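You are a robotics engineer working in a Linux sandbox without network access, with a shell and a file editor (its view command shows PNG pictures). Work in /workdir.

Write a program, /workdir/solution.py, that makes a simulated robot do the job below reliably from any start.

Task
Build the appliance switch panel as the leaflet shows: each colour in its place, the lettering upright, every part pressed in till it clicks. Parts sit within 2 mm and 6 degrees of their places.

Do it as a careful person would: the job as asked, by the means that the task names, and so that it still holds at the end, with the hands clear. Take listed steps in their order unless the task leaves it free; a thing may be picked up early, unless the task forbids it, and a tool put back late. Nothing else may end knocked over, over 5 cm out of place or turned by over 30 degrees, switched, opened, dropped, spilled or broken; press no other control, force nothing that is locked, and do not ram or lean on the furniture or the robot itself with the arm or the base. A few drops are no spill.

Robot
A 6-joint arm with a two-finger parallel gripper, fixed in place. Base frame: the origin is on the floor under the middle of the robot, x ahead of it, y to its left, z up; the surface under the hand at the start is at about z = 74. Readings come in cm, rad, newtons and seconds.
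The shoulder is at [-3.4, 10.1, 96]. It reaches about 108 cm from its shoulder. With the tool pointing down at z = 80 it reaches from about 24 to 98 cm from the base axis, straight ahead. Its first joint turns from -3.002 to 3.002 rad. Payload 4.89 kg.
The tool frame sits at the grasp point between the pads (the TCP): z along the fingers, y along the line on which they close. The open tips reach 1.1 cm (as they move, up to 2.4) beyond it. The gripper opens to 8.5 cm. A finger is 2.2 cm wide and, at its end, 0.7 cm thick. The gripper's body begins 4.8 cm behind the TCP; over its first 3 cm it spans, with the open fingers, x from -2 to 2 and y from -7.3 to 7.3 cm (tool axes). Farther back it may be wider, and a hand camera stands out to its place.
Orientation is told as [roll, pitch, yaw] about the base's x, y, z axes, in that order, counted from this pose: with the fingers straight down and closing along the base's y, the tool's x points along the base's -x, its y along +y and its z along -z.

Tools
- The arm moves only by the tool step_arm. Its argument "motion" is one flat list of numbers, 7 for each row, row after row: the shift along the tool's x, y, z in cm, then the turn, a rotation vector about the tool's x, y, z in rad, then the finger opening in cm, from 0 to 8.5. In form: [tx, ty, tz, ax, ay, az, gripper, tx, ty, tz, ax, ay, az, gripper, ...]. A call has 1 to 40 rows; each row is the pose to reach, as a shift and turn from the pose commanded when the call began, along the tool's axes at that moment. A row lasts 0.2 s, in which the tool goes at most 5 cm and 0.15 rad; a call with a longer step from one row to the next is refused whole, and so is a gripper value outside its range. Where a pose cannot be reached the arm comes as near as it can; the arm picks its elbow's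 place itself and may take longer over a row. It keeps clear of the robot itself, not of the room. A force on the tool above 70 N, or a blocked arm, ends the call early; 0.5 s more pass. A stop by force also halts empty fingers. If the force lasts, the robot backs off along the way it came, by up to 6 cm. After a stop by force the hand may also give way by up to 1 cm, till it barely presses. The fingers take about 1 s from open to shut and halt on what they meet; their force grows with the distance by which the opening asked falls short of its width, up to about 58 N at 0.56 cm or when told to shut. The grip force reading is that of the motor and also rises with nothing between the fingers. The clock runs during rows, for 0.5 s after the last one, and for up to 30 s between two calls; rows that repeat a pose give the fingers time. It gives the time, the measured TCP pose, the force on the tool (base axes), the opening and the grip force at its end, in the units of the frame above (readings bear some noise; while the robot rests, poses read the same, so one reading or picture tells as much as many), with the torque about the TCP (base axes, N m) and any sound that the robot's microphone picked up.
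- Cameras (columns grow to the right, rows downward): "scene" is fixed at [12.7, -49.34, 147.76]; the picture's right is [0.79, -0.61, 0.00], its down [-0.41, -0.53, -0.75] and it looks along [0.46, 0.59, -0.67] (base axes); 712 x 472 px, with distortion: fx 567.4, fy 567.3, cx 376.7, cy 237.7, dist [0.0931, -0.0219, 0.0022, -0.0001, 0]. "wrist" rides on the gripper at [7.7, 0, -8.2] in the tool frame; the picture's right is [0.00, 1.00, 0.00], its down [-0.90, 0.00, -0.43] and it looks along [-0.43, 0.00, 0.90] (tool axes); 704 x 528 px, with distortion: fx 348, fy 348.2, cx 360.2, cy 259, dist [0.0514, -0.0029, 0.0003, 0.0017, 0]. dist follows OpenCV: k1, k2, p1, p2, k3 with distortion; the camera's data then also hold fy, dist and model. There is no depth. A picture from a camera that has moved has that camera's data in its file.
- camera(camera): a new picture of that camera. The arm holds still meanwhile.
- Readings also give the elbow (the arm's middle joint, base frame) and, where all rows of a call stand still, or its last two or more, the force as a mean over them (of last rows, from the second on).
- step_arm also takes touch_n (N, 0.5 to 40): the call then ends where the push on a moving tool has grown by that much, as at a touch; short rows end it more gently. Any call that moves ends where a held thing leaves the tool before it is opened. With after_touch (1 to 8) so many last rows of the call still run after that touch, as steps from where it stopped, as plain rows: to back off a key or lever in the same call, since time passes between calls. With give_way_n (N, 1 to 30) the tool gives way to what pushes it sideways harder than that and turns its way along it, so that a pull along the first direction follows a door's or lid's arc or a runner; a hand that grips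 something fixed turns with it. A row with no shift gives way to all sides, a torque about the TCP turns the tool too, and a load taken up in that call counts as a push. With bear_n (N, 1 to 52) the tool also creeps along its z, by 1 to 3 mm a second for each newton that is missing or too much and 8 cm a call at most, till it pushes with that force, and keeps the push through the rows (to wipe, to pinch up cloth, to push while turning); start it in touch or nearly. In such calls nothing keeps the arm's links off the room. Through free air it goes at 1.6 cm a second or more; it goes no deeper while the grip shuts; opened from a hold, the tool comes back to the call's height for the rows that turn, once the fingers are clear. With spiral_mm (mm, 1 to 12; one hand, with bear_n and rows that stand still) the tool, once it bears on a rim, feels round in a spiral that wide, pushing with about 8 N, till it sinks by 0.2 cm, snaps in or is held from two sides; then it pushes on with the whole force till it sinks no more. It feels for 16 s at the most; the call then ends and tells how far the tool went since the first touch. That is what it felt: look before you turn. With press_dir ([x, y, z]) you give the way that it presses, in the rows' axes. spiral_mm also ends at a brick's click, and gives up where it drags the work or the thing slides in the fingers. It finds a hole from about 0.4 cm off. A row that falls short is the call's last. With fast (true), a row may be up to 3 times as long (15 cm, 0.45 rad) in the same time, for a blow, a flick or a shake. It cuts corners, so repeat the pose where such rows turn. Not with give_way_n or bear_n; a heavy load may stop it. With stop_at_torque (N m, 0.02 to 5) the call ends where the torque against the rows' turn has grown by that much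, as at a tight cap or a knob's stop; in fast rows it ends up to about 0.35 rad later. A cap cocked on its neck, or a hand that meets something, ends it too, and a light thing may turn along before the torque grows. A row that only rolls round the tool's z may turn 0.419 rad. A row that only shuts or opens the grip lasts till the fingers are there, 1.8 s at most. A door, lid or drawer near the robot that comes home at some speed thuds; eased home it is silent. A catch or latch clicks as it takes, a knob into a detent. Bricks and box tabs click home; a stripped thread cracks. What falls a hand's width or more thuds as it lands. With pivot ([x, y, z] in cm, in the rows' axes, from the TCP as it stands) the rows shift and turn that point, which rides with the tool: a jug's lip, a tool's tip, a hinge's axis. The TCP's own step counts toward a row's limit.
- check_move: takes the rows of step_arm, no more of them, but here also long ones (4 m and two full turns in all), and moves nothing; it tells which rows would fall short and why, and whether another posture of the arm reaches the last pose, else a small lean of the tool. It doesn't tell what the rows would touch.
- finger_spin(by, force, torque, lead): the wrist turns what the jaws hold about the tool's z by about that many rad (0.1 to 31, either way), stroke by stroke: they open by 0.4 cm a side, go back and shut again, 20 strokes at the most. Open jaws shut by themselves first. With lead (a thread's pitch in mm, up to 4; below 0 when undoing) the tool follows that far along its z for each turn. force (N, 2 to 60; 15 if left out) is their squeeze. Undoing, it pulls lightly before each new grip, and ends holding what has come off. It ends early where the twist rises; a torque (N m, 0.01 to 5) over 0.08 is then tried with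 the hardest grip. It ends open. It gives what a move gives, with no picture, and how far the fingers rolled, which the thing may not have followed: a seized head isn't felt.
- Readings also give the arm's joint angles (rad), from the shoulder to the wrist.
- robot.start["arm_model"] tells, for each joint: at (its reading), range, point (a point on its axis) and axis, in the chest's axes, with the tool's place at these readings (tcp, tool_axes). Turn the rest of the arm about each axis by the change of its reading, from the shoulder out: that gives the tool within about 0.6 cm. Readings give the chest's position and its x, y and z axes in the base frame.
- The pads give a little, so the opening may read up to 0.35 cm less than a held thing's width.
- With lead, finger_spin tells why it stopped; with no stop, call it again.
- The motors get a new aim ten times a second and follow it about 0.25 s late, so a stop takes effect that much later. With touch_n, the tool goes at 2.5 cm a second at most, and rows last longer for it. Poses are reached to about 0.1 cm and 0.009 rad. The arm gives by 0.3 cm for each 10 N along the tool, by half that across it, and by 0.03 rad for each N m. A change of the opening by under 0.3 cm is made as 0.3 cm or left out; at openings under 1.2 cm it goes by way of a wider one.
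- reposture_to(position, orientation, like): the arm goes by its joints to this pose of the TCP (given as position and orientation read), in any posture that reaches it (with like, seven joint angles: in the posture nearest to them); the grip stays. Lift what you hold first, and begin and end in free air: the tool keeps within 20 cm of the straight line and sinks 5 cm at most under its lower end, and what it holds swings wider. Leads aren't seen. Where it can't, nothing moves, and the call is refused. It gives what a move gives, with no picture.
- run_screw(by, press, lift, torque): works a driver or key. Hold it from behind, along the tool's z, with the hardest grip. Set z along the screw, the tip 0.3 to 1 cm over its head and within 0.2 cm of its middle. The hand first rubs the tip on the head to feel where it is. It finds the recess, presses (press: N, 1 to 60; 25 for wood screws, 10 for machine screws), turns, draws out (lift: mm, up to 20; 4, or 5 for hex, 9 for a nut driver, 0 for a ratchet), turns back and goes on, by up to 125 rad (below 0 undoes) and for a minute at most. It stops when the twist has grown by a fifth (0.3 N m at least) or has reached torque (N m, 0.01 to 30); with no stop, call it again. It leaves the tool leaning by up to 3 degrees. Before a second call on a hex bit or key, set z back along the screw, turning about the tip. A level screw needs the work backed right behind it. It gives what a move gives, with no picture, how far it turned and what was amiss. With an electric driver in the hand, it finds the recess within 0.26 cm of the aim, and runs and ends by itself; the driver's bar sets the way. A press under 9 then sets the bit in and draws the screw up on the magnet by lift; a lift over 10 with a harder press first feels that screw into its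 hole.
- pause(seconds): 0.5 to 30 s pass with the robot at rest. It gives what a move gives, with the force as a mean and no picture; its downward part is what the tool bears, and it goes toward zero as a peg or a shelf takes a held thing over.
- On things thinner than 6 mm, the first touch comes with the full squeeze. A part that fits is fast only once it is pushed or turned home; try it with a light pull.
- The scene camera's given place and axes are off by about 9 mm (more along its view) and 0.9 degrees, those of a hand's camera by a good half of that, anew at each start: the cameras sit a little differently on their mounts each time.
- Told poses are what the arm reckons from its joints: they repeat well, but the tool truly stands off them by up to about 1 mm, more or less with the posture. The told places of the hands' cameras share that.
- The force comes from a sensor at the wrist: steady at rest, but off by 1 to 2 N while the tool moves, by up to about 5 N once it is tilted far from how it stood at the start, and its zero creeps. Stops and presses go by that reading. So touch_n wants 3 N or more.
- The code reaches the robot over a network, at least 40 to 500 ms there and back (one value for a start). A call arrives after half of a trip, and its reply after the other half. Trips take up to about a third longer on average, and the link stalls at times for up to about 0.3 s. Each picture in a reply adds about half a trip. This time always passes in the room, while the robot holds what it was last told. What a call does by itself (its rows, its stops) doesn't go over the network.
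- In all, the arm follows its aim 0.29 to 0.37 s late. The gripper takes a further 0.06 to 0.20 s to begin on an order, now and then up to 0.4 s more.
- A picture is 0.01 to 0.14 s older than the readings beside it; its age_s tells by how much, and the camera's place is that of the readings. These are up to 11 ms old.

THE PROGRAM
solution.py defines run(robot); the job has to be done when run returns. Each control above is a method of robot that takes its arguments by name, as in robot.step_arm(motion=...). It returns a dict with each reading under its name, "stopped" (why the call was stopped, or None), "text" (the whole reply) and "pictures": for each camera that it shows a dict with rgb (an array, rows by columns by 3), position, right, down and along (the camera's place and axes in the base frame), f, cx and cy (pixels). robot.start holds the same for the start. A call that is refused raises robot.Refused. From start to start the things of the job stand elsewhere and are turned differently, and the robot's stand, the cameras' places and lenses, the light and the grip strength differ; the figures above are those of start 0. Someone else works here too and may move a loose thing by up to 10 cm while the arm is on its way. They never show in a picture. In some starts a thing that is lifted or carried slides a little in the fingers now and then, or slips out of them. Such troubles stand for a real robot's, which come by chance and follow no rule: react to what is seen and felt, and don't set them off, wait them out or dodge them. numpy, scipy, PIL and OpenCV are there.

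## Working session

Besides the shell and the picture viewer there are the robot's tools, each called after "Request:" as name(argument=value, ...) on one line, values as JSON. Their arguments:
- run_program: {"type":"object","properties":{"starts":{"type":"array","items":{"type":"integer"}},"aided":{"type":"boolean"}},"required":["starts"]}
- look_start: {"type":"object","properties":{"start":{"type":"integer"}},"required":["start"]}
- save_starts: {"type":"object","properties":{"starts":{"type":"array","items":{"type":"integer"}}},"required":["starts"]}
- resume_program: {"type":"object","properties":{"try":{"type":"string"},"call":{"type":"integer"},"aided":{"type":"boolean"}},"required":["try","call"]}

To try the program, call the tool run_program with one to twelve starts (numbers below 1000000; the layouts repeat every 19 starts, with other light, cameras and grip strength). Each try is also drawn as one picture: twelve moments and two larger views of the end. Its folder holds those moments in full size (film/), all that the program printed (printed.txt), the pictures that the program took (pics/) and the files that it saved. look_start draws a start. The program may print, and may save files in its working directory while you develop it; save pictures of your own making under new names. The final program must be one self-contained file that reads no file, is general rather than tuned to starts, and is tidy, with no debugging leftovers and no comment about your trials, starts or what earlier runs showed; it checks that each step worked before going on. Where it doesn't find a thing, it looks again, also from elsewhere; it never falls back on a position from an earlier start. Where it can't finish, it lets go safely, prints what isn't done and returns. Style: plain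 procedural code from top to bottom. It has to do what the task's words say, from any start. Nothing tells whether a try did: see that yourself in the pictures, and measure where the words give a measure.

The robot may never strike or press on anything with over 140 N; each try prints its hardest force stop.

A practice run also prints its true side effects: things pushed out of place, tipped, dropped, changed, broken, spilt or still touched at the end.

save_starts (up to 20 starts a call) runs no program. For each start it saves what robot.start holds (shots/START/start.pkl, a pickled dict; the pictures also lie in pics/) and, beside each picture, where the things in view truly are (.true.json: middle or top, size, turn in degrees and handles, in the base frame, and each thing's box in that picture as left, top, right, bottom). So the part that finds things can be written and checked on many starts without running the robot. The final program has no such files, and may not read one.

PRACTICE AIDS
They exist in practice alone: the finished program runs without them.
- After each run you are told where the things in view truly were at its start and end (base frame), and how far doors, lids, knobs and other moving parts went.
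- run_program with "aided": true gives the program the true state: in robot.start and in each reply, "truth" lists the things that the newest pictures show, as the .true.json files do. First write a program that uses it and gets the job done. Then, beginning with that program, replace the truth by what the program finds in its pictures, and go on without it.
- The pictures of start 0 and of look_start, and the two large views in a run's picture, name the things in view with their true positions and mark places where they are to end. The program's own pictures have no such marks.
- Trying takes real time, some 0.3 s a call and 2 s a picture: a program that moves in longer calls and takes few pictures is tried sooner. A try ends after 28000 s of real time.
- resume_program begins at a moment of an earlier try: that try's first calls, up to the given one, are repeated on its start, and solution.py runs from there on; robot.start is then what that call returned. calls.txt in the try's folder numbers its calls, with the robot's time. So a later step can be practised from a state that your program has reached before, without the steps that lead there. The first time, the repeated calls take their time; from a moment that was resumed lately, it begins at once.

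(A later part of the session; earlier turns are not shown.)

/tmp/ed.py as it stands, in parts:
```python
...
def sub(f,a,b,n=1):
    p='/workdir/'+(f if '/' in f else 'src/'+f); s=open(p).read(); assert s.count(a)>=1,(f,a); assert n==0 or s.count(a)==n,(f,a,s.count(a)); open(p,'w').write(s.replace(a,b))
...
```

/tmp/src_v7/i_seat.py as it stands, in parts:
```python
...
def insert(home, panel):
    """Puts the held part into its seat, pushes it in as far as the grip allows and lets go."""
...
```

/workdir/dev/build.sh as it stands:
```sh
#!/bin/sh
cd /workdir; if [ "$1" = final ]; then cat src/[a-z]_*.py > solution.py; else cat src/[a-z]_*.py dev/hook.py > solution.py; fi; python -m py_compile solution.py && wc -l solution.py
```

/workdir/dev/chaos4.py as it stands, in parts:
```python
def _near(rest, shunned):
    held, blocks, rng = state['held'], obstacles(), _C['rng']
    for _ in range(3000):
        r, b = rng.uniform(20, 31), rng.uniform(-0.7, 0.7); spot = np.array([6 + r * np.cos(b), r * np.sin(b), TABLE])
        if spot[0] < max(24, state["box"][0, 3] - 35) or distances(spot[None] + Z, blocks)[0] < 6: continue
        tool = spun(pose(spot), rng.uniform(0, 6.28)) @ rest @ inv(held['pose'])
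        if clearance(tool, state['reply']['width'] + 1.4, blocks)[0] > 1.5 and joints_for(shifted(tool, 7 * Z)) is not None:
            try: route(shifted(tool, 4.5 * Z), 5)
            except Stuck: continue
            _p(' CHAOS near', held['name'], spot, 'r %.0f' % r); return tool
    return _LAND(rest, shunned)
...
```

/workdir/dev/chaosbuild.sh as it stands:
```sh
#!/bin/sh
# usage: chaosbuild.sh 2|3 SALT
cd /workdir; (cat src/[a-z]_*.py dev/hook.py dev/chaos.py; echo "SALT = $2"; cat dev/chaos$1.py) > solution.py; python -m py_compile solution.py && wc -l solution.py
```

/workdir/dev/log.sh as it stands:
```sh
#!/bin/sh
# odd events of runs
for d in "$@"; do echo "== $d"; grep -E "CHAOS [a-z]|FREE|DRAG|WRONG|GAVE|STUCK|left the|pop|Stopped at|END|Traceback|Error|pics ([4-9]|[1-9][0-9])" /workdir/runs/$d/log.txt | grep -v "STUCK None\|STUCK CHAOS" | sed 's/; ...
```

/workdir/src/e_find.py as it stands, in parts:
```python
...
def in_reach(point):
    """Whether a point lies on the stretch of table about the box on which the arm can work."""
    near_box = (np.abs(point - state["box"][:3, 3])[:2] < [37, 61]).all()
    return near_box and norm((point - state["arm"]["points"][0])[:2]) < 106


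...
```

View /tmp/m.png

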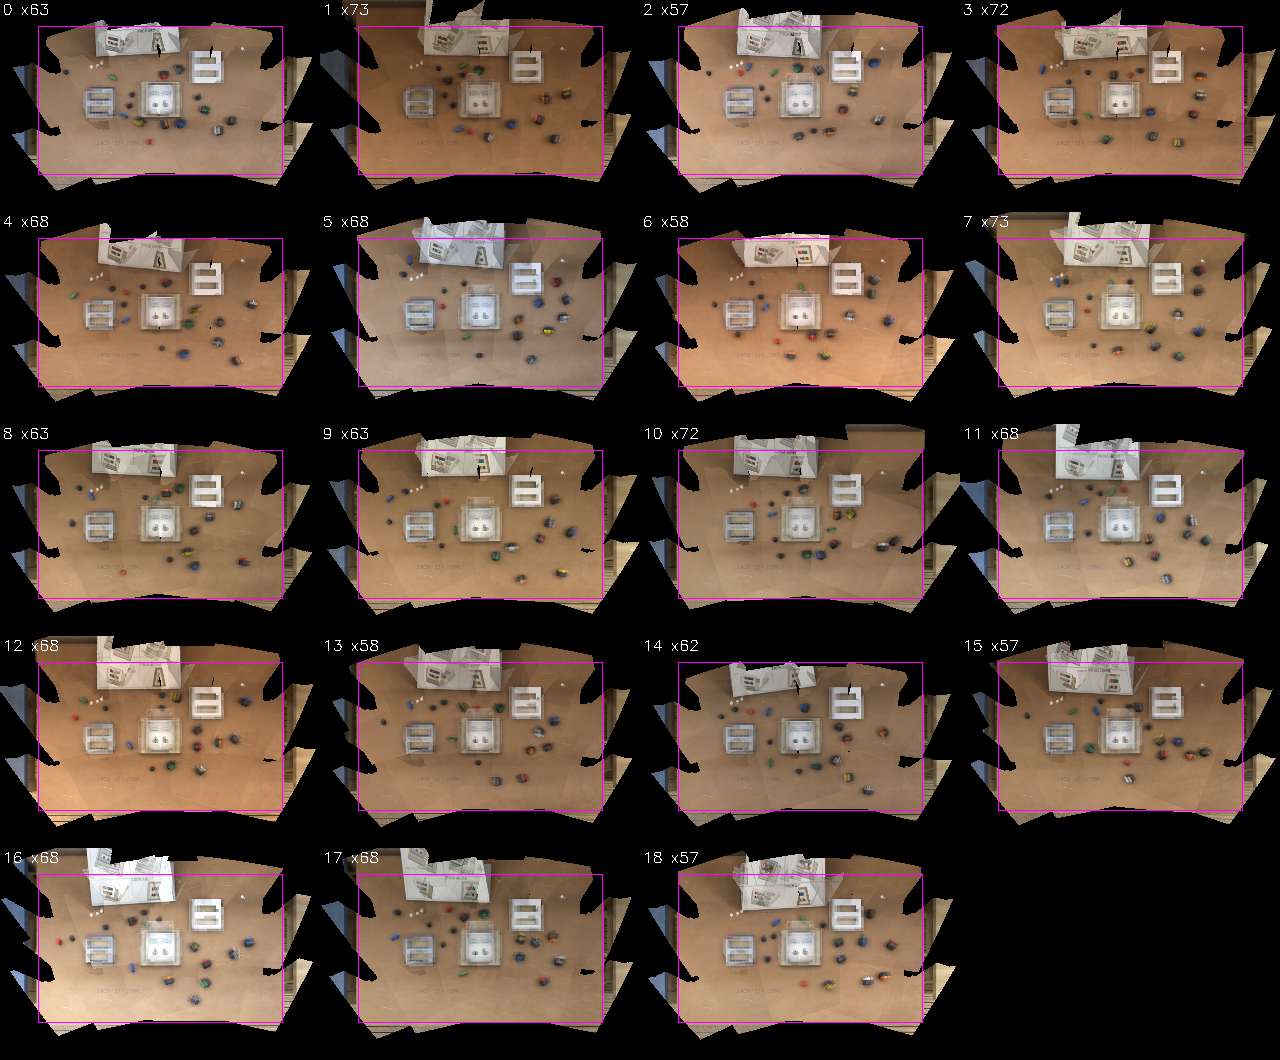

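```bash
cd /workdir && python - <<'E'
import sys; sys.path.insert(0,'/tmp')
from ed import sub, func
sub('e_find.py','< [37, 61]','< [35, 59]')
sub('dev/chaos4.py','state["box"][0, 3] - 35','state["box"][0, 3] - 33.5')
E
dev/chaosbuild.sh 4 7
```

```text
1977 solution.py
```

Request:
run_program(starts=[9,16,13,14], aided=true)

```text
start 9: the program ran to its end; ended at 1259 s after 582 calls; force stops 0; side effects: none; picture: runs/029_start9/film.png
truly, at the start (base frame, cm): cable grommet middle [78.5, 42.9, 75.0], turned -50.0 degrees; cable grommet middle [71.7, 27.6, 75.0], turned 91.0 degrees; earth terminal block middle [59.4, 18.8, 74.7], turned 178.0 degrees; neutral terminal block middle [75.2, 51.0, 74.7], turned -46.0 degrees; grid frame middle [61.5, 36.0, 75.6], turned -90.0 degrees; oven switch module middle [55.2, -23.8, 75.2], turned 66.0 degrees; hob switch module middle [35.0, -14.4, 75.2], turned 28.0 degrees; fridge switch module middle [57.9, -38.6, 75.2], turned 64.0 degrees; dishwasher switch module middle [46.3, -1.9, 75.2], turned 77.0 degrees; dimmer module middle [50.3, -9.3, 75.2], turned 11.0 degrees; fan module middle [62.8, -28.4, 75.2], turned 69.0 degrees; microwave switch module middle [38.2, -33.9, 75.2], turned 166.0 degrees; fuse module middle [74.2, -31.0, 75.2], turned -165.0 degrees; cover plate middle [78.5, -17.0, 75.6], turned -90.0 degrees; fuse carrier middle [73.5, 23.0, 74.9], turned 170.0 degrees; control knob middle [63.6, 51.3, 74.7], turned -168.0 degrees
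truly, at the end (base frame, cm): grid frame middle [62.5, 6.0, 79.1], turned -90.0 degrees; oven switch module middle [65.6, 9.8, 79.3], turned -90.0 degrees; hob switch module middle [65.6, 7.3, 79.3], turned -90.0 degrees; fridge switch module middle [65.6, 4.7, 79.3], turned -90.0 degrees; dishwasher switch module middle [65.6, 2.2, 79.3], turned -90.0 degrees; dimmer module middle [59.4, 9.8, 79.6], turned -90.0 degrees; fan module middle [59.4, 7.3, 79.6], turned -90.0 degrees; microwave switch module middle [59.4, 4.7, 79.3], turned -90.0 degrees; fuse module middle [59.4, 2.2, 79.1], turned 90.0 degrees; cover plate middle [62.5, 6.0, 80.1], turned -90.0 degrees; fuse carrier middle [59.4, 2.2, 80.6], turned 90.0 degrees; control knob middle [59.4, 7.3, 81.5], turned -119.0 degrees; control knob middle [59.4, 9.8, 81.5], turned 169.0 degrees

start 16: the program ran to its end; ended at 1559 s after 669 calls; force stops 0; side effects: none; picture: runs/029_start16/film.png
truly, at the start (base frame, cm): cable grommet middle [77.7, 38.1, 75.0], turned -22.0 degrees; cable grommet middle [85.0, 18.9, 75.0], turned -117.0 degrees; earth terminal block middle [79.5, 18.1, 74.7], turned -115.0 degrees; neutral terminal block middle [57.7, 24.7, 74.7], turned -172.0 degrees; grid frame middle [66.5, 41.0, 75.6], turned -90.0 degrees; oven switch module middle [59.5, -11.9, 75.2], turned -155.0 degrees; hob switch module middle [51.3, 6.8, 75.2], turned -165.0 degrees; fridge switch module middle [69.9, -32.9, 75.2], turned -171.0 degrees; dishwasher switch module middle [49.9, -11.5, 75.2], turned -53.0 degrees; dimmer module middle [64.6, -25.5, 75.2], turned 113.0 degrees; fan module middle [42.2, -6.6, 75.2], turned 150.0 degrees; microwave switch module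 middle [68.1, -6.0, 75.2], turned 137.0 degrees; fuse module middle [80.6, 25.0, 75.2], turned 30.0 degrees; cover plate middle [83.5, -12.0, 75.6], turned -90.0 degrees; fuse carrier middle [70.3, 61.1, 74.9], turned 96.0 degrees; control knob middle [81.4, 11.6, 74.7], turned -35.0 degrees
truly, at the end (base frame, cm): oven switch module middle [70.6, 14.8, 79.3], turned -90.0 degrees; hob switch module middle [70.6, 12.3, 79.3], turned -90.0 degrees; fridge switch module middle [70.6, 9.7, 79.3], turned -90.0 degrees; dishwasher switch module middle [70.6, 7.2, 79.3], turned -90.0 degrees; dimmer module middle [64.4, 14.8, 79.6], turned -90.0 degrees; fan module middle [64.4, 12.3, 79.6], turned -90.0 degrees; microwave switch module middle [64.4, 9.7, 79.3], turned -90.0 degrees; fuse module middle [64.4, 7.2, 79.1], turned -90.0 degrees; cover plate middle [67.5, 11.0, 80.1], turned -90.0 degrees; fuse carrier middle [64.4, 7.2, 80.6], turned -90.0 degrees; control knob middle [64.4, 14.8, 81.5], turned 6.0 degrees; control knob middle [64.4, 12.3, 81.5], turned -159.0 degrees

start 13: the program ran to its end; ended at 1808 s after 679 calls; force stops 0; side effects: none; picture: runs/029_start13/film.png
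truly, at the start (base frame, cm): cable grommet middle [71.4, 34.7, 75.0], turned -127.0 degrees; cable grommet middle [74.0, 29.1, 75.0], turned 69.0 degrees; earth terminal block middle [56.0, 25.0, 74.7], turned -96.0 degrees; neutral terminal block middle [73.0, 45.8, 74.7], turned -168.0 degrees; grid frame middle [56.5, 41.0, 75.6], turned -90.0 degrees; oven switch module middle [36.4, -10.4, 75.2], turned 115.0 degrees; hob switch module middle [50.2, -14.2, 75.2], turned 28.0 degrees; fridge switch module middle [64.6, -25.7, 75.2], turned -172.0 degrees; dishwasher switch module middle [71.1, 1.2, 75.2], turned 59.0 degrees; dimmer module middle [59.0, -18.1, 75.2], turned -20.0 degrees; fan module middle [34.9, 3.2, 75.2], turned -91.0 degrees; microwave switch module middle [71.8, 19.2, 75.2], turned 126.0 degrees; fuse module middle [52.0, -22.4, 75.2], turned -146.0 degrees; cover plate middle [73.5, -12.0, 75.6], turned -90.0 degrees; fuse carrier middle [71.1, 12.9, 74.9], turned 88.0 degrees; control knob middle [44.2, 12.0, 74.7], turned -64.0 degrees
truly, at the end (base frame, cm): oven switch module middle [60.6, 14.8, 79.3], turned -90.0 degrees; hob switch module middle [60.6, 12.3, 79.3], turned -90.0 degrees; fridge switch module middle [60.6, 9.7, 79.3], turned -90.0 degrees; dishwasher switch module middle [60.6, 7.2, 79.3], turned -90.0 degrees; dimmer module middle [54.4, 14.8, 79.6], turned -90.0 degrees; fan module middle [54.4, 12.3, 79.6], turned -90.0 degrees; microwave switch module middle [54.4, 9.7, 79.3], turned -90.0 degrees; fuse module middle [54.4, 7.2, 79.1], turned -90.0 degrees; cover plate middle [57.5, 11.0, 80.1], turned -90.0 degrees; fuse carrier middle [54.4, 7.2, 80.6], turned -90.0 degrees; control knob middle [54.4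, 14.8, 81.5], turned 10.0 degrees; control knob middle [54.4, 12.3, 81.5], turned -57.0 degrees

start 14: the program ran to its end; ended at 1208 s after 566 calls; force stops 0; side effects: none; picture: runs/029_start14/film.png
truly, at the start (base frame, cm): cable grommet middle [75.7, 43.4, 75.0], turned -104.0 degrees; cable grommet middle [44.8, 11.6, 75.0], turned 162.0 degrees; earth terminal block middle [49.1, 26.1, 74.7], turned 177.0 degrees; neutral terminal block middle [74.7, 27.1, 74.7], turned 156.0 degrees; grid frame middle [61.5, 41.0, 75.6], turned -90.0 degrees; oven switch module middle [61.0, -12.1, 75.2], turned 12.0 degrees; hob switch module middle [64.0, -30.3, 75.2], turned -60.0 degrees; fridge switch module middle [76.5, 8.9, 75.2], turned -111.0 degrees; dishwasher switch module middle [47.6, 2.8, 75.2], turned 172.0 degrees; dimmer module middle [50.0, -6.9, 75.2], turned 63.0 degrees; fan module middle [35.7, -22.3, 75.2], turned 174.0 degrees; microwave switch module middle [41.9, -13.0, 75.2], turned -86.0 degrees; fuse module middle [66.9, -8.1, 75.2], turned 166.0 degrees; cover plate middle [78.5, -12.0, 75.6], turned -90.0 degrees; fuse carrier middle [74.5, 35.6, 74.9], turned 177.0 degrees; control knob middle [72.3, 50.4, 74.7], turned 163.0 degrees
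truly, at the end (base frame, cm): oven switch module middle [65.6, 14.8, 79.3], turned -90.0 degrees; hob switch module middle [65.6, 12.3, 79.3], turned -90.0 degrees; fridge switch module middle [65.6, 9.7, 79.3], turned -90.0 degrees; dishwasher switch module middle [65.6, 7.2, 79.3], turned -90.0 degrees; dimmer module middle [59.4, 14.8, 79.6], turned -90.0 degrees; fan module middle [59.4, 12.3, 79.6], turned -90.0 degrees; microwave switch module middle [59.4, 9.8, 79.3], turned -90.0 degrees; fuse module middle [59.4, 7.2, 79.1], turned -90.0 degrees; cover plate middle [62.5, 11.0, 80.1], turned -90.0 degrees; fuse carrier middle [59.4, 7.2, 80.6], turned 90.0 degrees; control knob middle [59.4, 12.3, 81.5], turned -128.0 degrees; control knob middle [59.4, 14.8, 81.5], turned 143.0 degrees
```

```bash
cd /workdir && W=170 dev/log.sh 029_start9 029_start16 029_start13 029_start14; cat runs/029_start*/printed.txt
```

```text
== 029_start9
[151 p22] CHAOS near earth block [34.77 6.53 74. ] r 29
[230 p27] CHAOS near neutral block [35.03 -5.39 74. ] r 30
[437 p39] CHAOS near hob [31.88 -0.88 74. ] r 26
[632 p49] CHAOS near dishwasher [35.82 -7.89 74. ] r 31
[886 p63] CHAOS near microwave [ 29.23 -12.08 74. ] r 26
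[982 p68] CHAOS near fuse [36.02 3.83 74. ] r 30
[986 p68] move None stopped in row 12: the held thing left the tool F [1.5, -0.6, -0.5] w 0.0 [-16.69 -10.13 8.68]
[986 p68] STUCK stopped in row 12: the held thing left the tool ['run', 'put_down', 'travel', 'go']
[1103 p77] locate knob [-10.89 19.31 0. ] tilt 0 match 0.97 pics 1 WRONG [-11.9 -26. -0. ] 0
[1116 p77] CHAOS near knob [30.37 -5.04 74. ] r 25
[1130 p78] locate knob [-32.16 -11.03 0. ] tilt 0 match 1.00 pics 1 WRONG [-33.2 -56.4 -0. ] 0
[1153 p79] locate knob [-21.02 -11.98 0. ] tilt 0 match 0.94 pics 1 WRONG [-22.1 -57.3 -0. ] 0
[1259 p88] END calls 494 real 888 cpu 56 None
== 029_start16
[91 p16] CHAOS near grommet [34.24 -1.05 74. ] r 28
[214 p24] CHAOS near earth block [36.21 1.81 74. ] r 30
[386 p35] CHAOS near oven [34.64 4.39 74. ] r 29
[490 p40] CHAOS near hob [34.9 -2.48 74. ] r 29
[623 p46] CHAOS near fridge [35.02 0.98 74. ] r 29
[798 p55] CHAOS near dimmer [36.64 0.23 74. ] r 31
[900 p60] CHAOS near fan [36.12 -2.76 74. ] r 30
[1162 p75] move None stopped in row 10: the held thing left the tool F [0.1, 0.2, 1.0] w 0.0 [-0.03 -0.45 11.27]
[1162 p75] STUCK stopped in row 10: the held thing left the tool ['insert', 'line_up', 'travel', 'go']
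[1188 p80] FREE cover at [ 0.7 -0.5 7.3] tilt 0 match 0.81 ('err', ([ 0.01, -0.02, -0.04]), 0)
[1188 p80] locate cover [ 0.7 -0.49 6.95] tilt 0 match 0.81 pics 5 
[1210 p81] move None stopped in row 4: the held thing left the tool F [-1.0, 0.1, 0.9] w 0.0 [-0.04 -0.47 11.31]
[1210 p81] STUCK stopped in row 4: the held thing left the tool ['insert', 'line_up', 'travel', 'go']
[1237 p87] FREE cover at [-0. -0. 6.2] tilt 0 match 0.79 ('err', ([-0. , -0.05, -0. ]), 0)
[1237 p87] locate cover [-0.02 -0.01 5.79] tilt 0 match 0.79 pics 6 
[1294 p88] CHAOS near knob [34.48 6.47 74. ] r 29
[1366 p93] locate knob [ 4.58 43.92 -0. ] tilt 0 match 0.98 pics 1 WRONG [ 7.7 40.1 -6.8] 0
[1379 p93] CHAOS near knob [35.41 -3.32 74. ] r 30
[1399 p94] locate knob [-32.13 -14.44 0. ] tilt 0 match 0.95 pics 1 WRONG [-29. -18.3 -6.8] 0
[1424 p95] locate knob [-24.01 -15.08 0. ] tilt 0 match 0.94 pics 1 WRONG [-20.9 -18.9 -6.8] 0
[1478 p99] CHAOS near carrier [35.14 -1.42 74. ] r 29
[1559 p103] END calls 566 real 1125 cpu 103 None
== 029_start13
[99 p16] move None stopped in row 2: the held thing left the tool F [1.0, 0.5, -1.3] w 0.0 [17.11 18.83 6.94]
[99 p16] STUCK stopped in row 2: the held thing left the tool ['run', 'pick', 'rise', 'go']
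[156 p19] move None stopped in row 6: the held thing left the tool F [0.7, 0.4, -0.9] w 0.0 [ 4.82 10.07 11.26]
[156 p19] STUCK stopped in row 6: the held thing left the tool ['insert', 'line_up', 'travel', 'go']
[184 p24] FREE grommet at [-6.6 -4.1 4.7] tilt 80 match 0.40 ('err', ([-18.7 , -7.62, 3.68]), 180)
[209 p27] FREE grommet at [-6.2 4.2 4.5] tilt 98 match 0.48 ('err', ([-18.23, 0.67, 3.53]), 180)
[233 p30] FREE grommet at [-6.1 4.1 4.6] tilt 99 match 0.46 ('err', ([-18.21, 0.61, 3.59]), 180)
[258 p33] FREE grommet at [3.7 5.6 3.4] tilt 91 match 0.31 ('err', ([-8.35, 2.15, 2.38]), 180)
[271 p34] locate grommet [13.88 23.68 -0. ] tilt 0 match 0.74 pics 15 
[364 p48] FREE grommet at [ 5. 32.2 2. ] tilt 66 match 0.40 ('err', ([-7.02, 28.74, 1.01]), 180)
[389 p51] FREE grommet at [ 4.6 24.2 2. ] tilt 74 match 0.23 ('err', ([-7.43, 20.71, 0.98]), 180)
[415 p54] FREE grommet at [-1.8 2.4 1.7] tilt 37 match 0.57 ('err', ([ 0.27, 0.05, -0. ]), 0)
[441 p57] FREE grommet at [ 1.9 24.7 15.5] tilt 120 match 0.12 ('err', ([ 3.99, 22.36, 13.82]), 0)
[515 p68] FREE grommet at [ 1.9 24.4 15.5] tilt 118 match 0.11 ('err', ([ 3.96, 21.98, 13.76]), 0)
[546 p71] FREE grommet at [-5.3 1.5 12.1] tilt 56 match 0.28 ('err', ([-3.26, -0.92, 10.35]), 0)
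[574 p74] FREE grommet at [12.1 3.5 1. ] tilt 179 match 0.71 ('err', ([-0. , 0.02, -0.03]), 180)
[574 p74] locate grommet [12.04 3.51 2. ] tilt 179 match 0.71 pics 38 
[773 p86] move None stopped in row 6: the held thing left the tool F [0.2, -0.4, -0.8] w 0.0 [-0.4 12.27 9.75]
[773 p86] STUCK stopped in row 6: the held thing left the tool ['insert', 'line_up', 'travel', 'go']
[801 p91] FREE frame at [-1.4 18.1 1.1] tilt 6 match 0.82 ('err', ([ 0.03, -0.02, -0.05]), 6)
[801 p91] locate frame [-1.41 18.12 0.66] tilt 6 match 0.82 pics 5 
[1025 p103] CHAOS near fridge [29.76 17.3 74. ] r 29
[1133 p108] CHAOS near dishwasher [29.49 13.72 74. ] r 27
[1610 p135] locate knob [ 6.61 48.11 0. ] tilt 0 match 0.91 pics 1 WRONG [ 9.8 44.3 -6.8] 0
[1624 p135] CHAOS near knob [26.31 16.5 74. ] r 26
[1644 p136] locate knob [-31.22 5.49 0. ] tilt 0 match 1.00 pics 1 WRONG [-28.1 1.7 -6.8] 0
[1670 p137] locate knob [-21. 8.98 0. ] tilt 0 match 0.88 pics 1 WRONG [-17.9 5.2 -6.8] 0
[1722 p140] CHAOS near carrier [28.15 16.75 74. ] r 28
[1808 p144] END calls 535 real 1380 cpu 216 None
== 029_start14
[114 p19] STUCK the fingers did not close on it ['fit_part', 'fetch', 'pick']
[168 p24] CHAOS near earth block [31.81 -5.45 74. ] r 26
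[327 p37] CHAOS near oven [31.47 13.26 74. ] r 29
[671 p56] CHAOS near dimmer [29.21 18.84 74. ] r 30
[834 p65] CHAOS near microwave [36.08 0.89 74. ] r 30
[1048 p78] locate knob [-2.99 15.27 0. ] tilt 0 match 0.97 pics 1 WRONG [-12.7 -24. -0. ] 0
[1128 p85] CHAOS near carrier [29.94 -3.92 74. ] r 24
[1208 p89] END calls 477 real 834 cpu 54 None
```

```bash
cd /workdir && dev/build.sh final && awk 'length>120' solution.py; grep -nE "pickle|open\(|truth|CHAOS|print\(" solution.py; cp solution.py /tmp/final_v2.py; cp -r src /tmp/src_v8; md5sum solution.py
```

```text
1813 solution.py
1810:        print(f"Stopped at the {steps[0][0]}: {error}. Not fitted: {', '.join(name for name, _ in steps)}.")
1812:        print("A part was heard to pop out of its seat and has not clicked in again.")
4ea3ec4a110086c179afc4d49f4e0ef3  solution.py
```

Request:
run_program(starts=[111,112,113,114,115,116,117,118,119,127])

```text
start 111: the program ran to its end; ended at 3295 s after 1293 calls; force stops 0; side effects: none; picture: runs/030_start111/film.png
truly, at the start (base frame, cm): cable grommet middle [77.7, 38.1, 75.0], turned -22.0 degrees; cable grommet middle [85.0, 18.9, 75.0], turned -117.0 degrees; earth terminal block middle [79.5, 18.1, 74.7], turned -115.0 degrees; neutral terminal block middle [57.7, 24.7, 74.7], turned -172.0 degrees; grid frame middle [66.5, 41.0, 75.6], turned -90.0 degrees; oven switch module middle [59.5, -11.9, 75.2], turned -155.0 degrees; hob switch module middle [51.3, 6.8, 75.2], turned -165.0 degrees; fridge switch module middle [69.9, -32.9, 75.2], turned -171.0 degrees; dishwasher switch module middle [49.9, -11.5, 75.2], turned -53.0 degrees; dimmer module middle [64.6, -25.5, 75.2], turned 113.0 degrees; fan module middle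 [42.2, -6.6, 75.2], turned 150.0 degrees; microwave switch module middle [68.1, -6.0, 75.2], turned 137.0 degrees; fuse module middle [80.6, 25.0, 75.2], turned 30.0 degrees; cover plate middle [83.5, -12.0, 75.6], turned -90.0 degrees; fuse carrier middle [70.3, 61.1, 74.9], turned 96.0 degrees; control knob middle [81.4, 11.6, 74.7], turned -35.0 degrees
truly, at the end (base frame, cm): oven switch module middle [70.6, 14.8, 79.3], turned -90.0 degrees; hob switch module middle [70.6, 12.3, 79.3], turned -90.0 degrees; fridge switch module middle [70.6, 9.7, 79.3], turned -90.0 degrees; dishwasher switch module middle [70.6, 7.2, 79.3], turned -90.0 degrees; dimmer module middle [64.4, 14.8, 79.6], turned -90.0 degrees; fan module middle [64.4, 12.3, 79.6], turned -90.0 degrees; microwave switch module middle [64.4, 9.7, 79.3], turned -90.0 degrees; fuse module middle [64.4, 7.2, 79.1], turned -90.0 degrees; cover plate middle [67.5, 11.0, 80.1], turned -90.0 degrees; fuse carrier middle [64.4, 7.2, 80.7], turned 90.0 degrees; control knob middle [64.4, 14.8, 81.5], turned 48.0 degrees; control knob middle [64.4, 12.3, 81.5], turned 154.0 degrees

start 112: the program ran to its end; ended at 1099 s after 503 calls; force stops 0; side effects: none; picture: runs/030_start112/film.png
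truly, at the start (base frame, cm): cable grommet middle [85.0, 51.8, 75.0], turned 75.0 degrees; cable grommet middle [76.0, 24.4, 75.0], turned -92.0 degrees; earth terminal block middle [54.7, 19.3, 74.7], turned 114.0 degrees; neutral terminal block middle [72.8, 53.4, 74.7], turned -66.0 degrees; grid frame middle [66.5, 41.0, 75.6], turned -90.0 degrees; oven switch module middle [50.8, -20.5, 75.2], turned -149.0 degrees; hob switch module middle [72.6, -24.8, 75.2], turned 11.0 degrees; fridge switch module middle [62.5, -8.6, 75.2], turned -4.0 degrees; dishwasher switch module middle [84.2, 9.2, 75.2], turned 18.0 degrees; dimmer module middle [61.0, -27.9, 75.2], turned 172.0 degrees; fan module middle [70.4, -16.5, 75.2], turned 139.0 degrees; microwave switch module middle [71.6, -8.9, 75.2], turned 160.0 degrees; fuse module middle [82.8, 19.0, 75.2], turned -143.0 degrees; cover plate middle [83.5, -12.0, 75.6], turned -90.0 degrees; fuse carrier middle [86.6, 26.2, 74.9], turned -130.0 degrees; control knob middle [69.0, 29.6, 74.7], turned 112.0 degrees
truly, at the end (base frame, cm): oven switch module middle [70.6, 14.8, 79.3], turned -90.0 degrees; hob switch module middle [70.6, 12.3, 79.3], turned -90.0 degrees; fridge switch module middle [70.6, 9.8, 79.3], turned -90.0 degrees; dishwasher switch module middle [70.6, 7.2, 79.3], turned -90.0 degrees; dimmer module middle [64.4, 14.8, 79.6], turned -90.0 degrees; fan module middle [64.4, 12.3, 79.6], turned -90.0 degrees; microwave switch module middle [64.4, 9.8, 79.3], turned -90.0 degrees; fuse module middle [64.4, 7.2, 79.1], turned -90.0 degrees; cover plate middle [67.5, 11.0, 80.1], turned -90.0 degrees; fuse carrier middle [64.4, 7.2, 80.6], turned -90.0 degrees; control knob middle [64.4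, 14.8, 81.5], turned 138.0 degrees; control knob middle [64.4, 12.3, 81.5], turned 147.0 degrees

start 113: the program ran to its end; ended at 1041 s after 467 calls; force stops 0; side effects: none; picture: runs/030_start113/film.png
truly, at the start (base frame, cm): cable grommet middle [51.7, 27.3, 75.0], turned -21.0 degrees; cable grommet middle [68.6, -0.3, 75.0], turned -65.0 degrees; earth terminal block middle [71.6, 9.8, 74.7], turned -144.0 degrees; neutral terminal block middle [70.1, 23.2, 74.7], turned -50.0 degrees; grid frame middle [56.5, 41.0, 75.6], turned -90.0 degrees; oven switch module middle [58.6, -34.1, 75.2], turned 146.0 degrees; hob switch module middle [43.2, -30.0, 75.2], turned 6.0 degrees; fridge switch module middle [60.4, -20.1, 75.2], turned 77.0 degrees; dishwasher switch module middle [60.2, -8.0, 75.2], turned -155.0 degrees; dimmer module middle [41.2, -22.1, 75.2], turned -177.0 degrees; fan module middle [52.3, -9.0, 75.2], turned -153.0 degrees; microwave switch module middle [38.8, -3.0, 75.2], turned 35.0 degrees; fuse module middle [74.2, -23.7, 75.2], turned 80.0 degrees; cover plate middle [73.5, -12.0, 75.6], turned -90.0 degrees; fuse carrier middle [39.7, 9.4, 74.9], turned -79.0 degrees; control knob middle [61.9, 29.5, 74.7], turned 142.0 degrees
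truly, at the end (base frame, cm): oven switch module middle [60.6, 14.8, 79.3], turned -90.0 degrees; hob switch module middle [60.6, 12.3, 79.3], turned -90.0 degrees; fridge switch module middle [60.6, 9.8, 79.3], turned -90.0 degrees; dishwasher switch module middle [60.6, 7.2, 79.3], turned -90.0 degrees; dimmer module middle [54.4, 14.8, 79.6], turned -90.0 degrees; fan module middle [54.4, 12.3, 79.6], turned -90.0 degrees; microwave switch module middle [54.4, 9.8, 79.3], turned -90.0 degrees; fuse module middle [54.4, 7.2, 79.1], turned -90.0 degrees; cover plate middle [57.5, 11.0, 80.1], turned -90.0 degrees; fuse carrier middle [54.4, 7.2, 80.6], turned -90.0 degrees; control knob middle [54.4, 12.3, 81.5], turned 165.0 degrees; control knob middle [54.4, 14.8, 81.5], turned -69.0 degrees

start 114: the program ran to its end; ended at 1058 s after 499 calls; force stops 0; side effects: none; picture: runs/030_start114/film.png
truly, at the start (base frame, cm): cable grommet middle [59.4, 26.5, 75.0], turned 12.0 degrees; cable grommet middle [63.6, -7.5, 75.0], turned -97.0 degrees; earth terminal block middle [73.7, 34.8, 74.7], turned 65.0 degrees; neutral terminal block middle [54.6, 29.3, 74.7], turned 67.0 degrees; grid frame middle [61.5, 41.0, 75.6], turned -90.0 degrees; oven switch module middle [74.8, 9.4, 75.2], turned 7.0 degrees; hob switch module middle [50.1, 8.5, 75.2], turned 103.0 degrees; fridge switch module middle [50.4, 0.9, 75.2], turned 41.0 degrees; dishwasher switch module middle [57.6, -11.0, 75.2], turned 162.0 degrees; dimmer module middle [46.9, -17.4, 75.2], turned -86.0 degrees; fan module middle [77.2, 2.2, 75.2], turned -50.0 degrees; microwave switch module middle [51.1, 20.9, 75.2], turned -41.0 degrees; fuse module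 middle [51.9, -23.9, 75.2], turned -97.0 degrees; cover plate middle [78.5, -12.0, 75.6], turned -90.0 degrees; fuse carrier middle [41.6, 16.6, 74.9], turned -98.0 degrees; control knob middle [76.4, 58.1, 74.7], turned -164.0 degrees
truly, at the end (base frame, cm): oven switch module middle [65.6, 14.8, 79.3], turned -90.0 degrees; hob switch module middle [65.6, 12.3, 79.3], turned -90.0 degrees; fridge switch module middle [65.6, 9.8, 79.3], turned -90.0 degrees; dishwasher switch module middle [65.6, 7.2, 79.3], turned -90.0 degrees; dimmer module middle [59.4, 14.8, 79.6], turned -90.0 degrees; fan module middle [59.4, 12.3, 79.6], turned -89.0 degrees; microwave switch module middle [59.4, 9.8, 79.3], turned -90.0 degrees; fuse module middle [59.4, 7.2, 79.1], turned -90.0 degrees; cover plate middle [62.5, 11.0, 80.1], turned -90.0 degrees; fuse carrier middle [59.4, 7.2, 80.6], turned -90.0 degrees; control knob middle [59.4, 12.3, 81.5], turned -115.0 degrees; control knob middle [59.4, 14.8, 81.5], turned -152.0 degrees

start 115: the program ran to its end; ended at 873 s after 460 calls; force stops 0; side effects: none; picture: runs/030_start115/film.png
truly, at the start (base frame, cm): cable grommet middle [69.8, 29.7, 75.0], turned 85.0 degrees; cable grommet middle [84.8, 24.8, 75.0], turned 105.0 degrees; earth terminal block middle [89.5, 24.6, 74.7], turned -55.0 degrees; neutral terminal block middle [58.1, 26.4, 74.7], turned 125.0 degrees; grid frame middle [71.5, 46.0, 75.6], turned -90.0 degrees; oven switch module middle [62.3, -13.1, 75.2], turned -106.0 degrees; hob switch module middle [72.8, -16.4, 75.2], turned -90.0 degrees; fridge switch module middle [60.1, 0.5, 75.2], turned 32.0 degrees; dishwasher switch module middle [87.1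, 16.7, 75.2], turned -21.0 degrees; dimmer module middle [53.8, 11.5, 75.2], turned 72.0 degrees; fan module middle [52.8, -21.2, 75.2], turned 72.0 degrees; microwave switch module middle [75.1, -26.7, 75.2], turned -164.0 degrees; fuse module middle [81.9, 32.2, 75.2], turned 0.0 degrees; cover plate middle [88.5, -7.0, 75.6], turned -90.0 degrees; fuse carrier middle [56.7, 21.4, 74.9], turned -42.0 degrees; control knob middle [74.8, 33.8, 74.7], turned -154.0 degrees
truly, at the end (base frame, cm): oven switch module middle [75.6, 19.8, 79.3], turned -90.0 degrees; hob switch module middle [75.6, 17.3, 79.3], turned -90.0 degrees; fridge switch module middle [75.6, 14.8, 79.3], turned -90.0 degrees; dishwasher switch module middle [75.6, 12.2, 79.3], turned -90.0 degrees; dimmer module middle [69.4, 19.8, 79.6], turned -90.0 degrees; fan module middle [69.4, 17.3, 79.6], turned -90.0 degrees; microwave switch module middle [69.4, 14.8, 79.3], turned -90.0 degrees; fuse module middle [69.4, 12.2, 79.1], turned -90.0 degrees; cover plate middle [72.5, 16.0, 80.1], turned -90.0 degrees; fuse carrier middle [69.4, 12.2, 80.6], turned -90.0 degrees; control knob middle [69.4, 19.8, 81.5], turned -124.0 degrees; control knob middle [69.4, 17.3, 81.5], turned -78.0 degrees

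start 116: the program ran to its end; ended at 1003 s after 506 calls; force stops 0; side effects: none; picture: runs/030_start116/film.png
truly, at the start (base frame, cm): cable grommet middle [57.9, 27.5, 75.0], turned 39.0 degrees; cable grommet middle [42.0, 4.3, 75.0], turned 37.0 degrees; earth terminal block middle [71.0, 23.8, 74.7], turned 134.0 degrees; neutral terminal block middle [74.0, 36.5, 74.7], turned -31.0 degrees; grid frame middle [56.5, 41.0, 75.6], turned -90.0 degrees; oven switch module middle [52.4, -10.1, 75.2], turned -9.0 degrees; hob switch module middle [41.3, -3.6, 75.2], turned 11.0 degrees; fridge switch module middle [75.6, -25.4, 75.2], turned 1.0 degrees; dishwasher switch module middle [73.1, 12.2, 75.2], turned -37.0 degrees; dimmer module middle [47.3, -27.3, 75.2], turned -119.0 degrees; fan module middle [72.4, 1.2, 75.2], turned 125.0 degrees; microwave switch module middle [61.5, -15.0, 75.2], turned 167.0 degrees; fuse module middle [39.3, 11.7, 75.2], turned 19.0 degrees; cover plate middle [73.5, -12.0, 75.6], turned -90.0 degrees; fuse carrier middle [70.9, 40.8, 74.9], turned -65.0 degrees; control knob middle [71.0, 56.6, 74.7], turned 72.0 degrees
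truly, at the end (base frame, cm): oven switch module middle [60.6, 14.8, 79.3], turned -90.0 degrees; hob switch module middle [60.6, 12.3, 79.3], turned -90.0 degrees; fridge switch module middle [60.6, 9.7, 79.3], turned -90.0 degrees; dishwasher switch module middle [60.6, 7.2, 79.3], turned -90.0 degrees; dimmer module middle [54.4, 14.8, 79.6], turned -90.0 degrees; fan module middle [54.4, 12.3, 79.6], turned -90.0 degrees; microwave switch module middle [54.4, 9.7, 79.3], turned -90.0 degrees; fuse module middle [54.4, 7.2, 79.1], turned -90.0 degrees; cover plate middle [57.5, 11.0, 80.1], turned -90.0 degrees; fuse carrier middle [54.4, 7.2, 80.6], turned -90.0 degrees; control knob middle [54.4, 12.3, 81.5], turned 121.0 degrees; control knob middle [54.4, 14.8, 81.5], turned 82.0 degrees

start 117: the program ran to its end; ended at 1014 s after 520 calls; force stops 0; side effects: none; picture: runs/030_start117/film.png
truly, at the start (base frame, cm): cable grommet middle [61.2, 34.1, 75.0], turned 126.0 degrees; cable grommet middle [87.0, 1.0, 75.0], turned -41.0 degrees; earth terminal block middle [64.8, 27.1, 74.7], turned 66.0 degrees; neutral terminal block middle [87.5, 49.7, 74.7], turned 163.0 degrees; grid frame middle [71.5, 41.0, 75.6], turned -90.0 degrees; oven switch module middle [65.3, -25.1, 75.2], turned 160.0 degrees; hob switch module middle [83.9, -28.3, 75.2], turned -16.0 degrees; fridge switch module middle [66.2, -3.9, 75.2], turned 15.0 degrees; dishwasher switch module middle [52.8, 18.4, 75.2], turned -131.0 degrees; dimmer module middle [74.7, -28.3, 75.2], turned 172.0 degrees; fan module middle [54.1, -5.4, 75.2], turned 71.0 degrees; microwave switch module middle [51.1, -17.9, 75.2], turned -98.0 degrees; fuse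 module middle [84.9, 14.5, 75.2], turned -102.0 degrees; cover plate middle [88.5, -12.0, 75.6], turned -90.0 degrees; fuse carrier middle [84.9, 5.9, 74.9], turned -71.0 degrees; control knob middle [86.3, 27.1, 74.7], turned 118.0 degrees
truly, at the end (base frame, cm): oven switch module middle [75.6, 14.8, 79.3], turned -90.0 degrees; hob switch module middle [75.6, 12.3, 79.3], turned -90.0 degrees; fridge switch module middle [75.6, 9.8, 79.3], turned -90.0 degrees; dishwasher switch module middle [75.6, 7.2, 79.3], turned -90.0 degrees; dimmer module middle [69.4, 14.8, 79.6], turned -90.0 degrees; fan module middle [69.4, 12.3, 79.6], turned -90.0 degrees; microwave switch module middle [69.4, 9.8, 79.3], turned -90.0 degrees; fuse module middle [69.4, 7.2, 79.1], turned 90.0 degrees; cover plate middle [72.5, 11.0, 80.1], turned -90.0 degrees; fuse carrier middle [69.4, 7.2, 80.6], turned -90.0 degrees; control knob middle [69.4, 14.8, 81.5], turned -162.0 degrees; control knob middle [69.4, 12.3, 81.5], turned -3.0 degrees

start 118: the program ran to its end; ended at 1138 s after 474 calls; force stops 0; side effects: none; picture: runs/030_start118/film.png
truly, at the start (base frame, cm): cable grommet middle [79.0, 35.0, 75.0], turned -30.0 degrees; cable grommet middle [71.1, 29.2, 75.0], turned -144.0 degrees; earth terminal block middle [75.7, 54.0, 74.7], turned 126.0 degrees; neutral terminal block middle [63.4, 28.3, 74.7], turned 126.0 degrees; grid frame middle [66.5, 41.0, 75.6], turned -90.0 degrees; oven switch module middle [82.0, 8.0, 75.2], turned -151.0 degrees; hob switch module middle [43.4, -26.6, 75.2], turned 124.0 degrees; fridge switch module middle [46.6, -0.6, 75.2], turned 23.0 degrees; dishwasher switch module middle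 [61.4, -3.3, 75.2], turned 0.0 degrees; dimmer module middle [71.6, -34.5, 75.2], turned 168.0 degrees; fan module middle [52.0, -17.5, 75.2], turned -32.0 degrees; microwave switch module middle [67.8, -6.3, 75.2], turned 20.0 degrees; fuse module middle [62.3, -18.4, 75.2], turned -107.0 degrees; cover plate middle [83.5, -12.0, 75.6], turned -90.0 degrees; fuse carrier middle [77.1, 28.0, 74.9], turned -8.0 degrees; control knob middle [49.5, 10.3, 74.7], turned -101.0 degrees
truly, at the end (base frame, cm): oven switch module middle [70.6, 14.8, 79.3], turned -90.0 degrees; hob switch module middle [70.6, 12.3, 79.3], turned -90.0 degrees; fridge switch module middle [70.6, 9.7, 79.3], turned -90.0 degrees; dishwasher switch module middle [70.6, 7.2, 79.3], turned -90.0 degrees; dimmer module middle [64.4, 14.8, 79.6], turned -90.0 degrees; fan module middle [64.4, 12.3, 79.6], turned -90.0 degrees; microwave switch module middle [64.4, 9.7, 79.3], turned -90.0 degrees; fuse module middle [64.4, 7.2, 79.1], turned -90.0 degrees; cover plate middle [67.5, 11.0, 80.1], turned -90.0 degrees; fuse carrier middle [64.4, 7.2, 80.6], turned -90.0 degrees; control knob middle [64.4, 12.3, 81.5], turned -12.0 degrees; control knob middle [64.4, 14.8, 81.5], turned -125.0 degrees

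start 119: the program ran to its end; ended at 1064 s after 473 calls; force stops 0; side effects: none; picture: runs/030_start119/film.png
truly, at the start (base frame, cm): cable grommet middle [86.0, 39.1, 75.0], turned -94.0 degrees; cable grommet middle [45.8, 1.6, 75.0], turned -81.0 degrees; earth terminal block middle [55.1, 7.8, 74.7], turned -63.0 degrees; neutral terminal block middle [93.3, 36.4, 74.7], turned 4.0 degrees; grid frame middle [66.5, 31.0, 75.6], turned -90.0 degrees; oven switch module middle [81.9, -36.7, 75.2], turned -62.0 degrees; hob switch module middle [63.3, -17.9, 75.2], turned 25.0 degrees; fridge switch module middle [71.6, -27.9, 75.2], turned -49.0 degrees; dishwasher switch module middle [43.5, -24.3, 75.2], turned 48.0 degrees; dimmer module middle [63.9, -39.8, 75.2], turned 7.0 degrees; fan module middle [73.5, -42.1, 75.2], turned 119.0 degrees; microwave switch module middle [57.9, -32.5, 75.2], turned -11.0 degrees; fuse module middle [55.4, -17.1, 75.2], turned -75.0 degrees; cover plate middle [83.5, -22.0, 75.6], turned -90.0 degrees; fuse carrier middle [70.2, 20.0, 74.9], turned -69.0 degrees; control knob middle [78.0, 19.1, 74.7], turned -15.0 degrees
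truly, at the end (base frame, cm): oven switch module middle [70.6, 4.8, 79.3], turned -90.0 degrees; hob switch module middle [70.6, 2.3, 79.3], turned -90.0 degrees; fridge switch module middle [70.6, -0.2, 79.3], turned -90.0 degrees; dishwasher switch module middle [70.6, -2.8, 79.3], turned -90.0 degrees; dimmer module middle [64.4, 4.8, 79.6], turned -90.0 degrees; fan module middle [64.4, 2.3, 79.6], turned -90.0 degrees; microwave switch module middle [64.4, -0.2, 79.3], turned -90.0 degrees; fuse module middle [64.4, -2.8, 79.1], turned -90.0 degrees; cover plate middle [67.5, 1.0, 80.1], turned -90.0 degrees; fuse carrier middle [64.4, -2.8, 80.6], turned -90.0 degrees; control knob middle [64.4, 2.3, 81.5], turned 54.0 degrees; control knob middle [64.4, 4.8, 81.5], turned -30.0 degrees

start 127: the program ran to its end; ended at 931 s after 446 calls; force stops 0; side effects: none; picture: runs/030_start127/film.png
truly, at the start (base frame, cm): cable grommet middle [71.3, 34.7, 75.0], turned -127.0 degrees; cable grommet middle [74.0, 29.1, 75.0], turned 69.0 degrees; earth terminal block middle [56.0, 25.0, 74.7], turned -96.0 degrees; neutral terminal block middle [72.9, 45.8, 74.7], turned -168.0 degrees; grid frame middle [56.5, 41.0, 75.6], turned -90.0 degrees; oven switch module middle [36.4, -10.4, 75.2], turned 115.0 degrees; hob switch module middle [50.2, -14.2, 75.2], turned 28.0 degrees; fridge switch module middle [64.6, -25.7, 75.2], turned -172.0 degrees; dishwasher switch module middle [71.1, 1.2, 75.2], turned 59.0 degrees; dimmer module middle [59.0, -18.1, 75.2], turned -20.0 degrees; fan module middle [34.9, 3.2, 75.2], turned -91.0 degrees; microwave switch module middle [71.8, 19.2, 75.2], turned 126.0 degrees; fuse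 module middle [52.0, -22.4, 75.2], turned -146.0 degrees; cover plate middle [73.5, -12.0, 75.6], turned -90.0 degrees; fuse carrier middle [71.1, 12.9, 74.9], turned 88.0 degrees; control knob middle [44.1, 12.0, 74.7], turned -64.0 degrees
truly, at the end (base frame, cm): oven switch module middle [60.6, 14.8, 79.3], turned -90.0 degrees; hob switch module middle [60.6, 12.3, 79.3], turned -90.0 degrees; fridge switch module middle [60.6, 9.8, 79.3], turned -90.0 degrees; dishwasher switch module middle [60.6, 7.2, 79.3], turned -90.0 degrees; dimmer module middle [54.4, 14.8, 79.6], turned -90.0 degrees; fan module middle [54.4, 12.3, 79.6], turned -90.0 degrees; microwave switch module middle [54.4, 9.8, 79.3], turned -90.0 degrees; fuse module middle [54.4, 7.2, 79.1], turned -90.0 degrees; cover plate middle [57.5, 11.0, 80.1], turned -90.0 degrees; fuse carrier middle [54.4, 7.2, 80.6], turned 90.0 degrees; control knob middle [54.4, 14.8, 81.5], turned 13.0 degrees; control knob middle [54.4, 12.3, 81.5], turned 171.0 degrees
```

```bash
cd /workdir; for d in runs/030_*; do echo "$d printed:[$(cat $d/printed.txt)] pics $(ls $d/pics/*.png | wc -l)"; done; ls runs/030_start111/pics | head; ls runs/030_start111/film; head -c 600 runs/030_start111/pics/$(ls runs/030_start111/pics | grep json | sed -n 5p)
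```

```text
runs/030_start111 printed:[] pics 313
runs/030_start112 printed:[] pics 84
runs/030_start113 printed:[] pics 79
runs/030_start114 printed:[] pics 83
runs/030_start115 printed:[] pics 77
runs/030_start116 printed:[] pics 84
runs/030_start117 printed:[] pics 87
runs/030_start118 printed:[] pics 80
runs/030_start119 printed:[] pics 82
runs/030_start127 printed:[] pics 77
000_scene.json
000_scene.png
000_wrist.json
000_wrist.png
002_wrist.json
002_wrist.png
005_wrist.json
005_wrist.png
007_wrist.json
007_wrist.png
00_0s.png
01_60s.png
02_168s.png
03_271s.png
04_521s.png
05_799s.png
06_1100s.png
07_1357s.png
08_1865s.png
09_2302s.png
10_2994s.png
11_3295s.png
{"position": [67.96, 2.83, 94.11], "right": [-1.0, -0.0041, 0.0012], "down": [-0.0032, 0.9036, 0.4285], "along": [-0.0028, 0.4285, -0.9036], "f": 348.0, "cx": 360.2, "cy": 259.0, "fy": 348.2, "dist": [0.0514, -0.0029, 0.0003, 0.0017, 0], "model": "radial", "age_s": 0.039}
```

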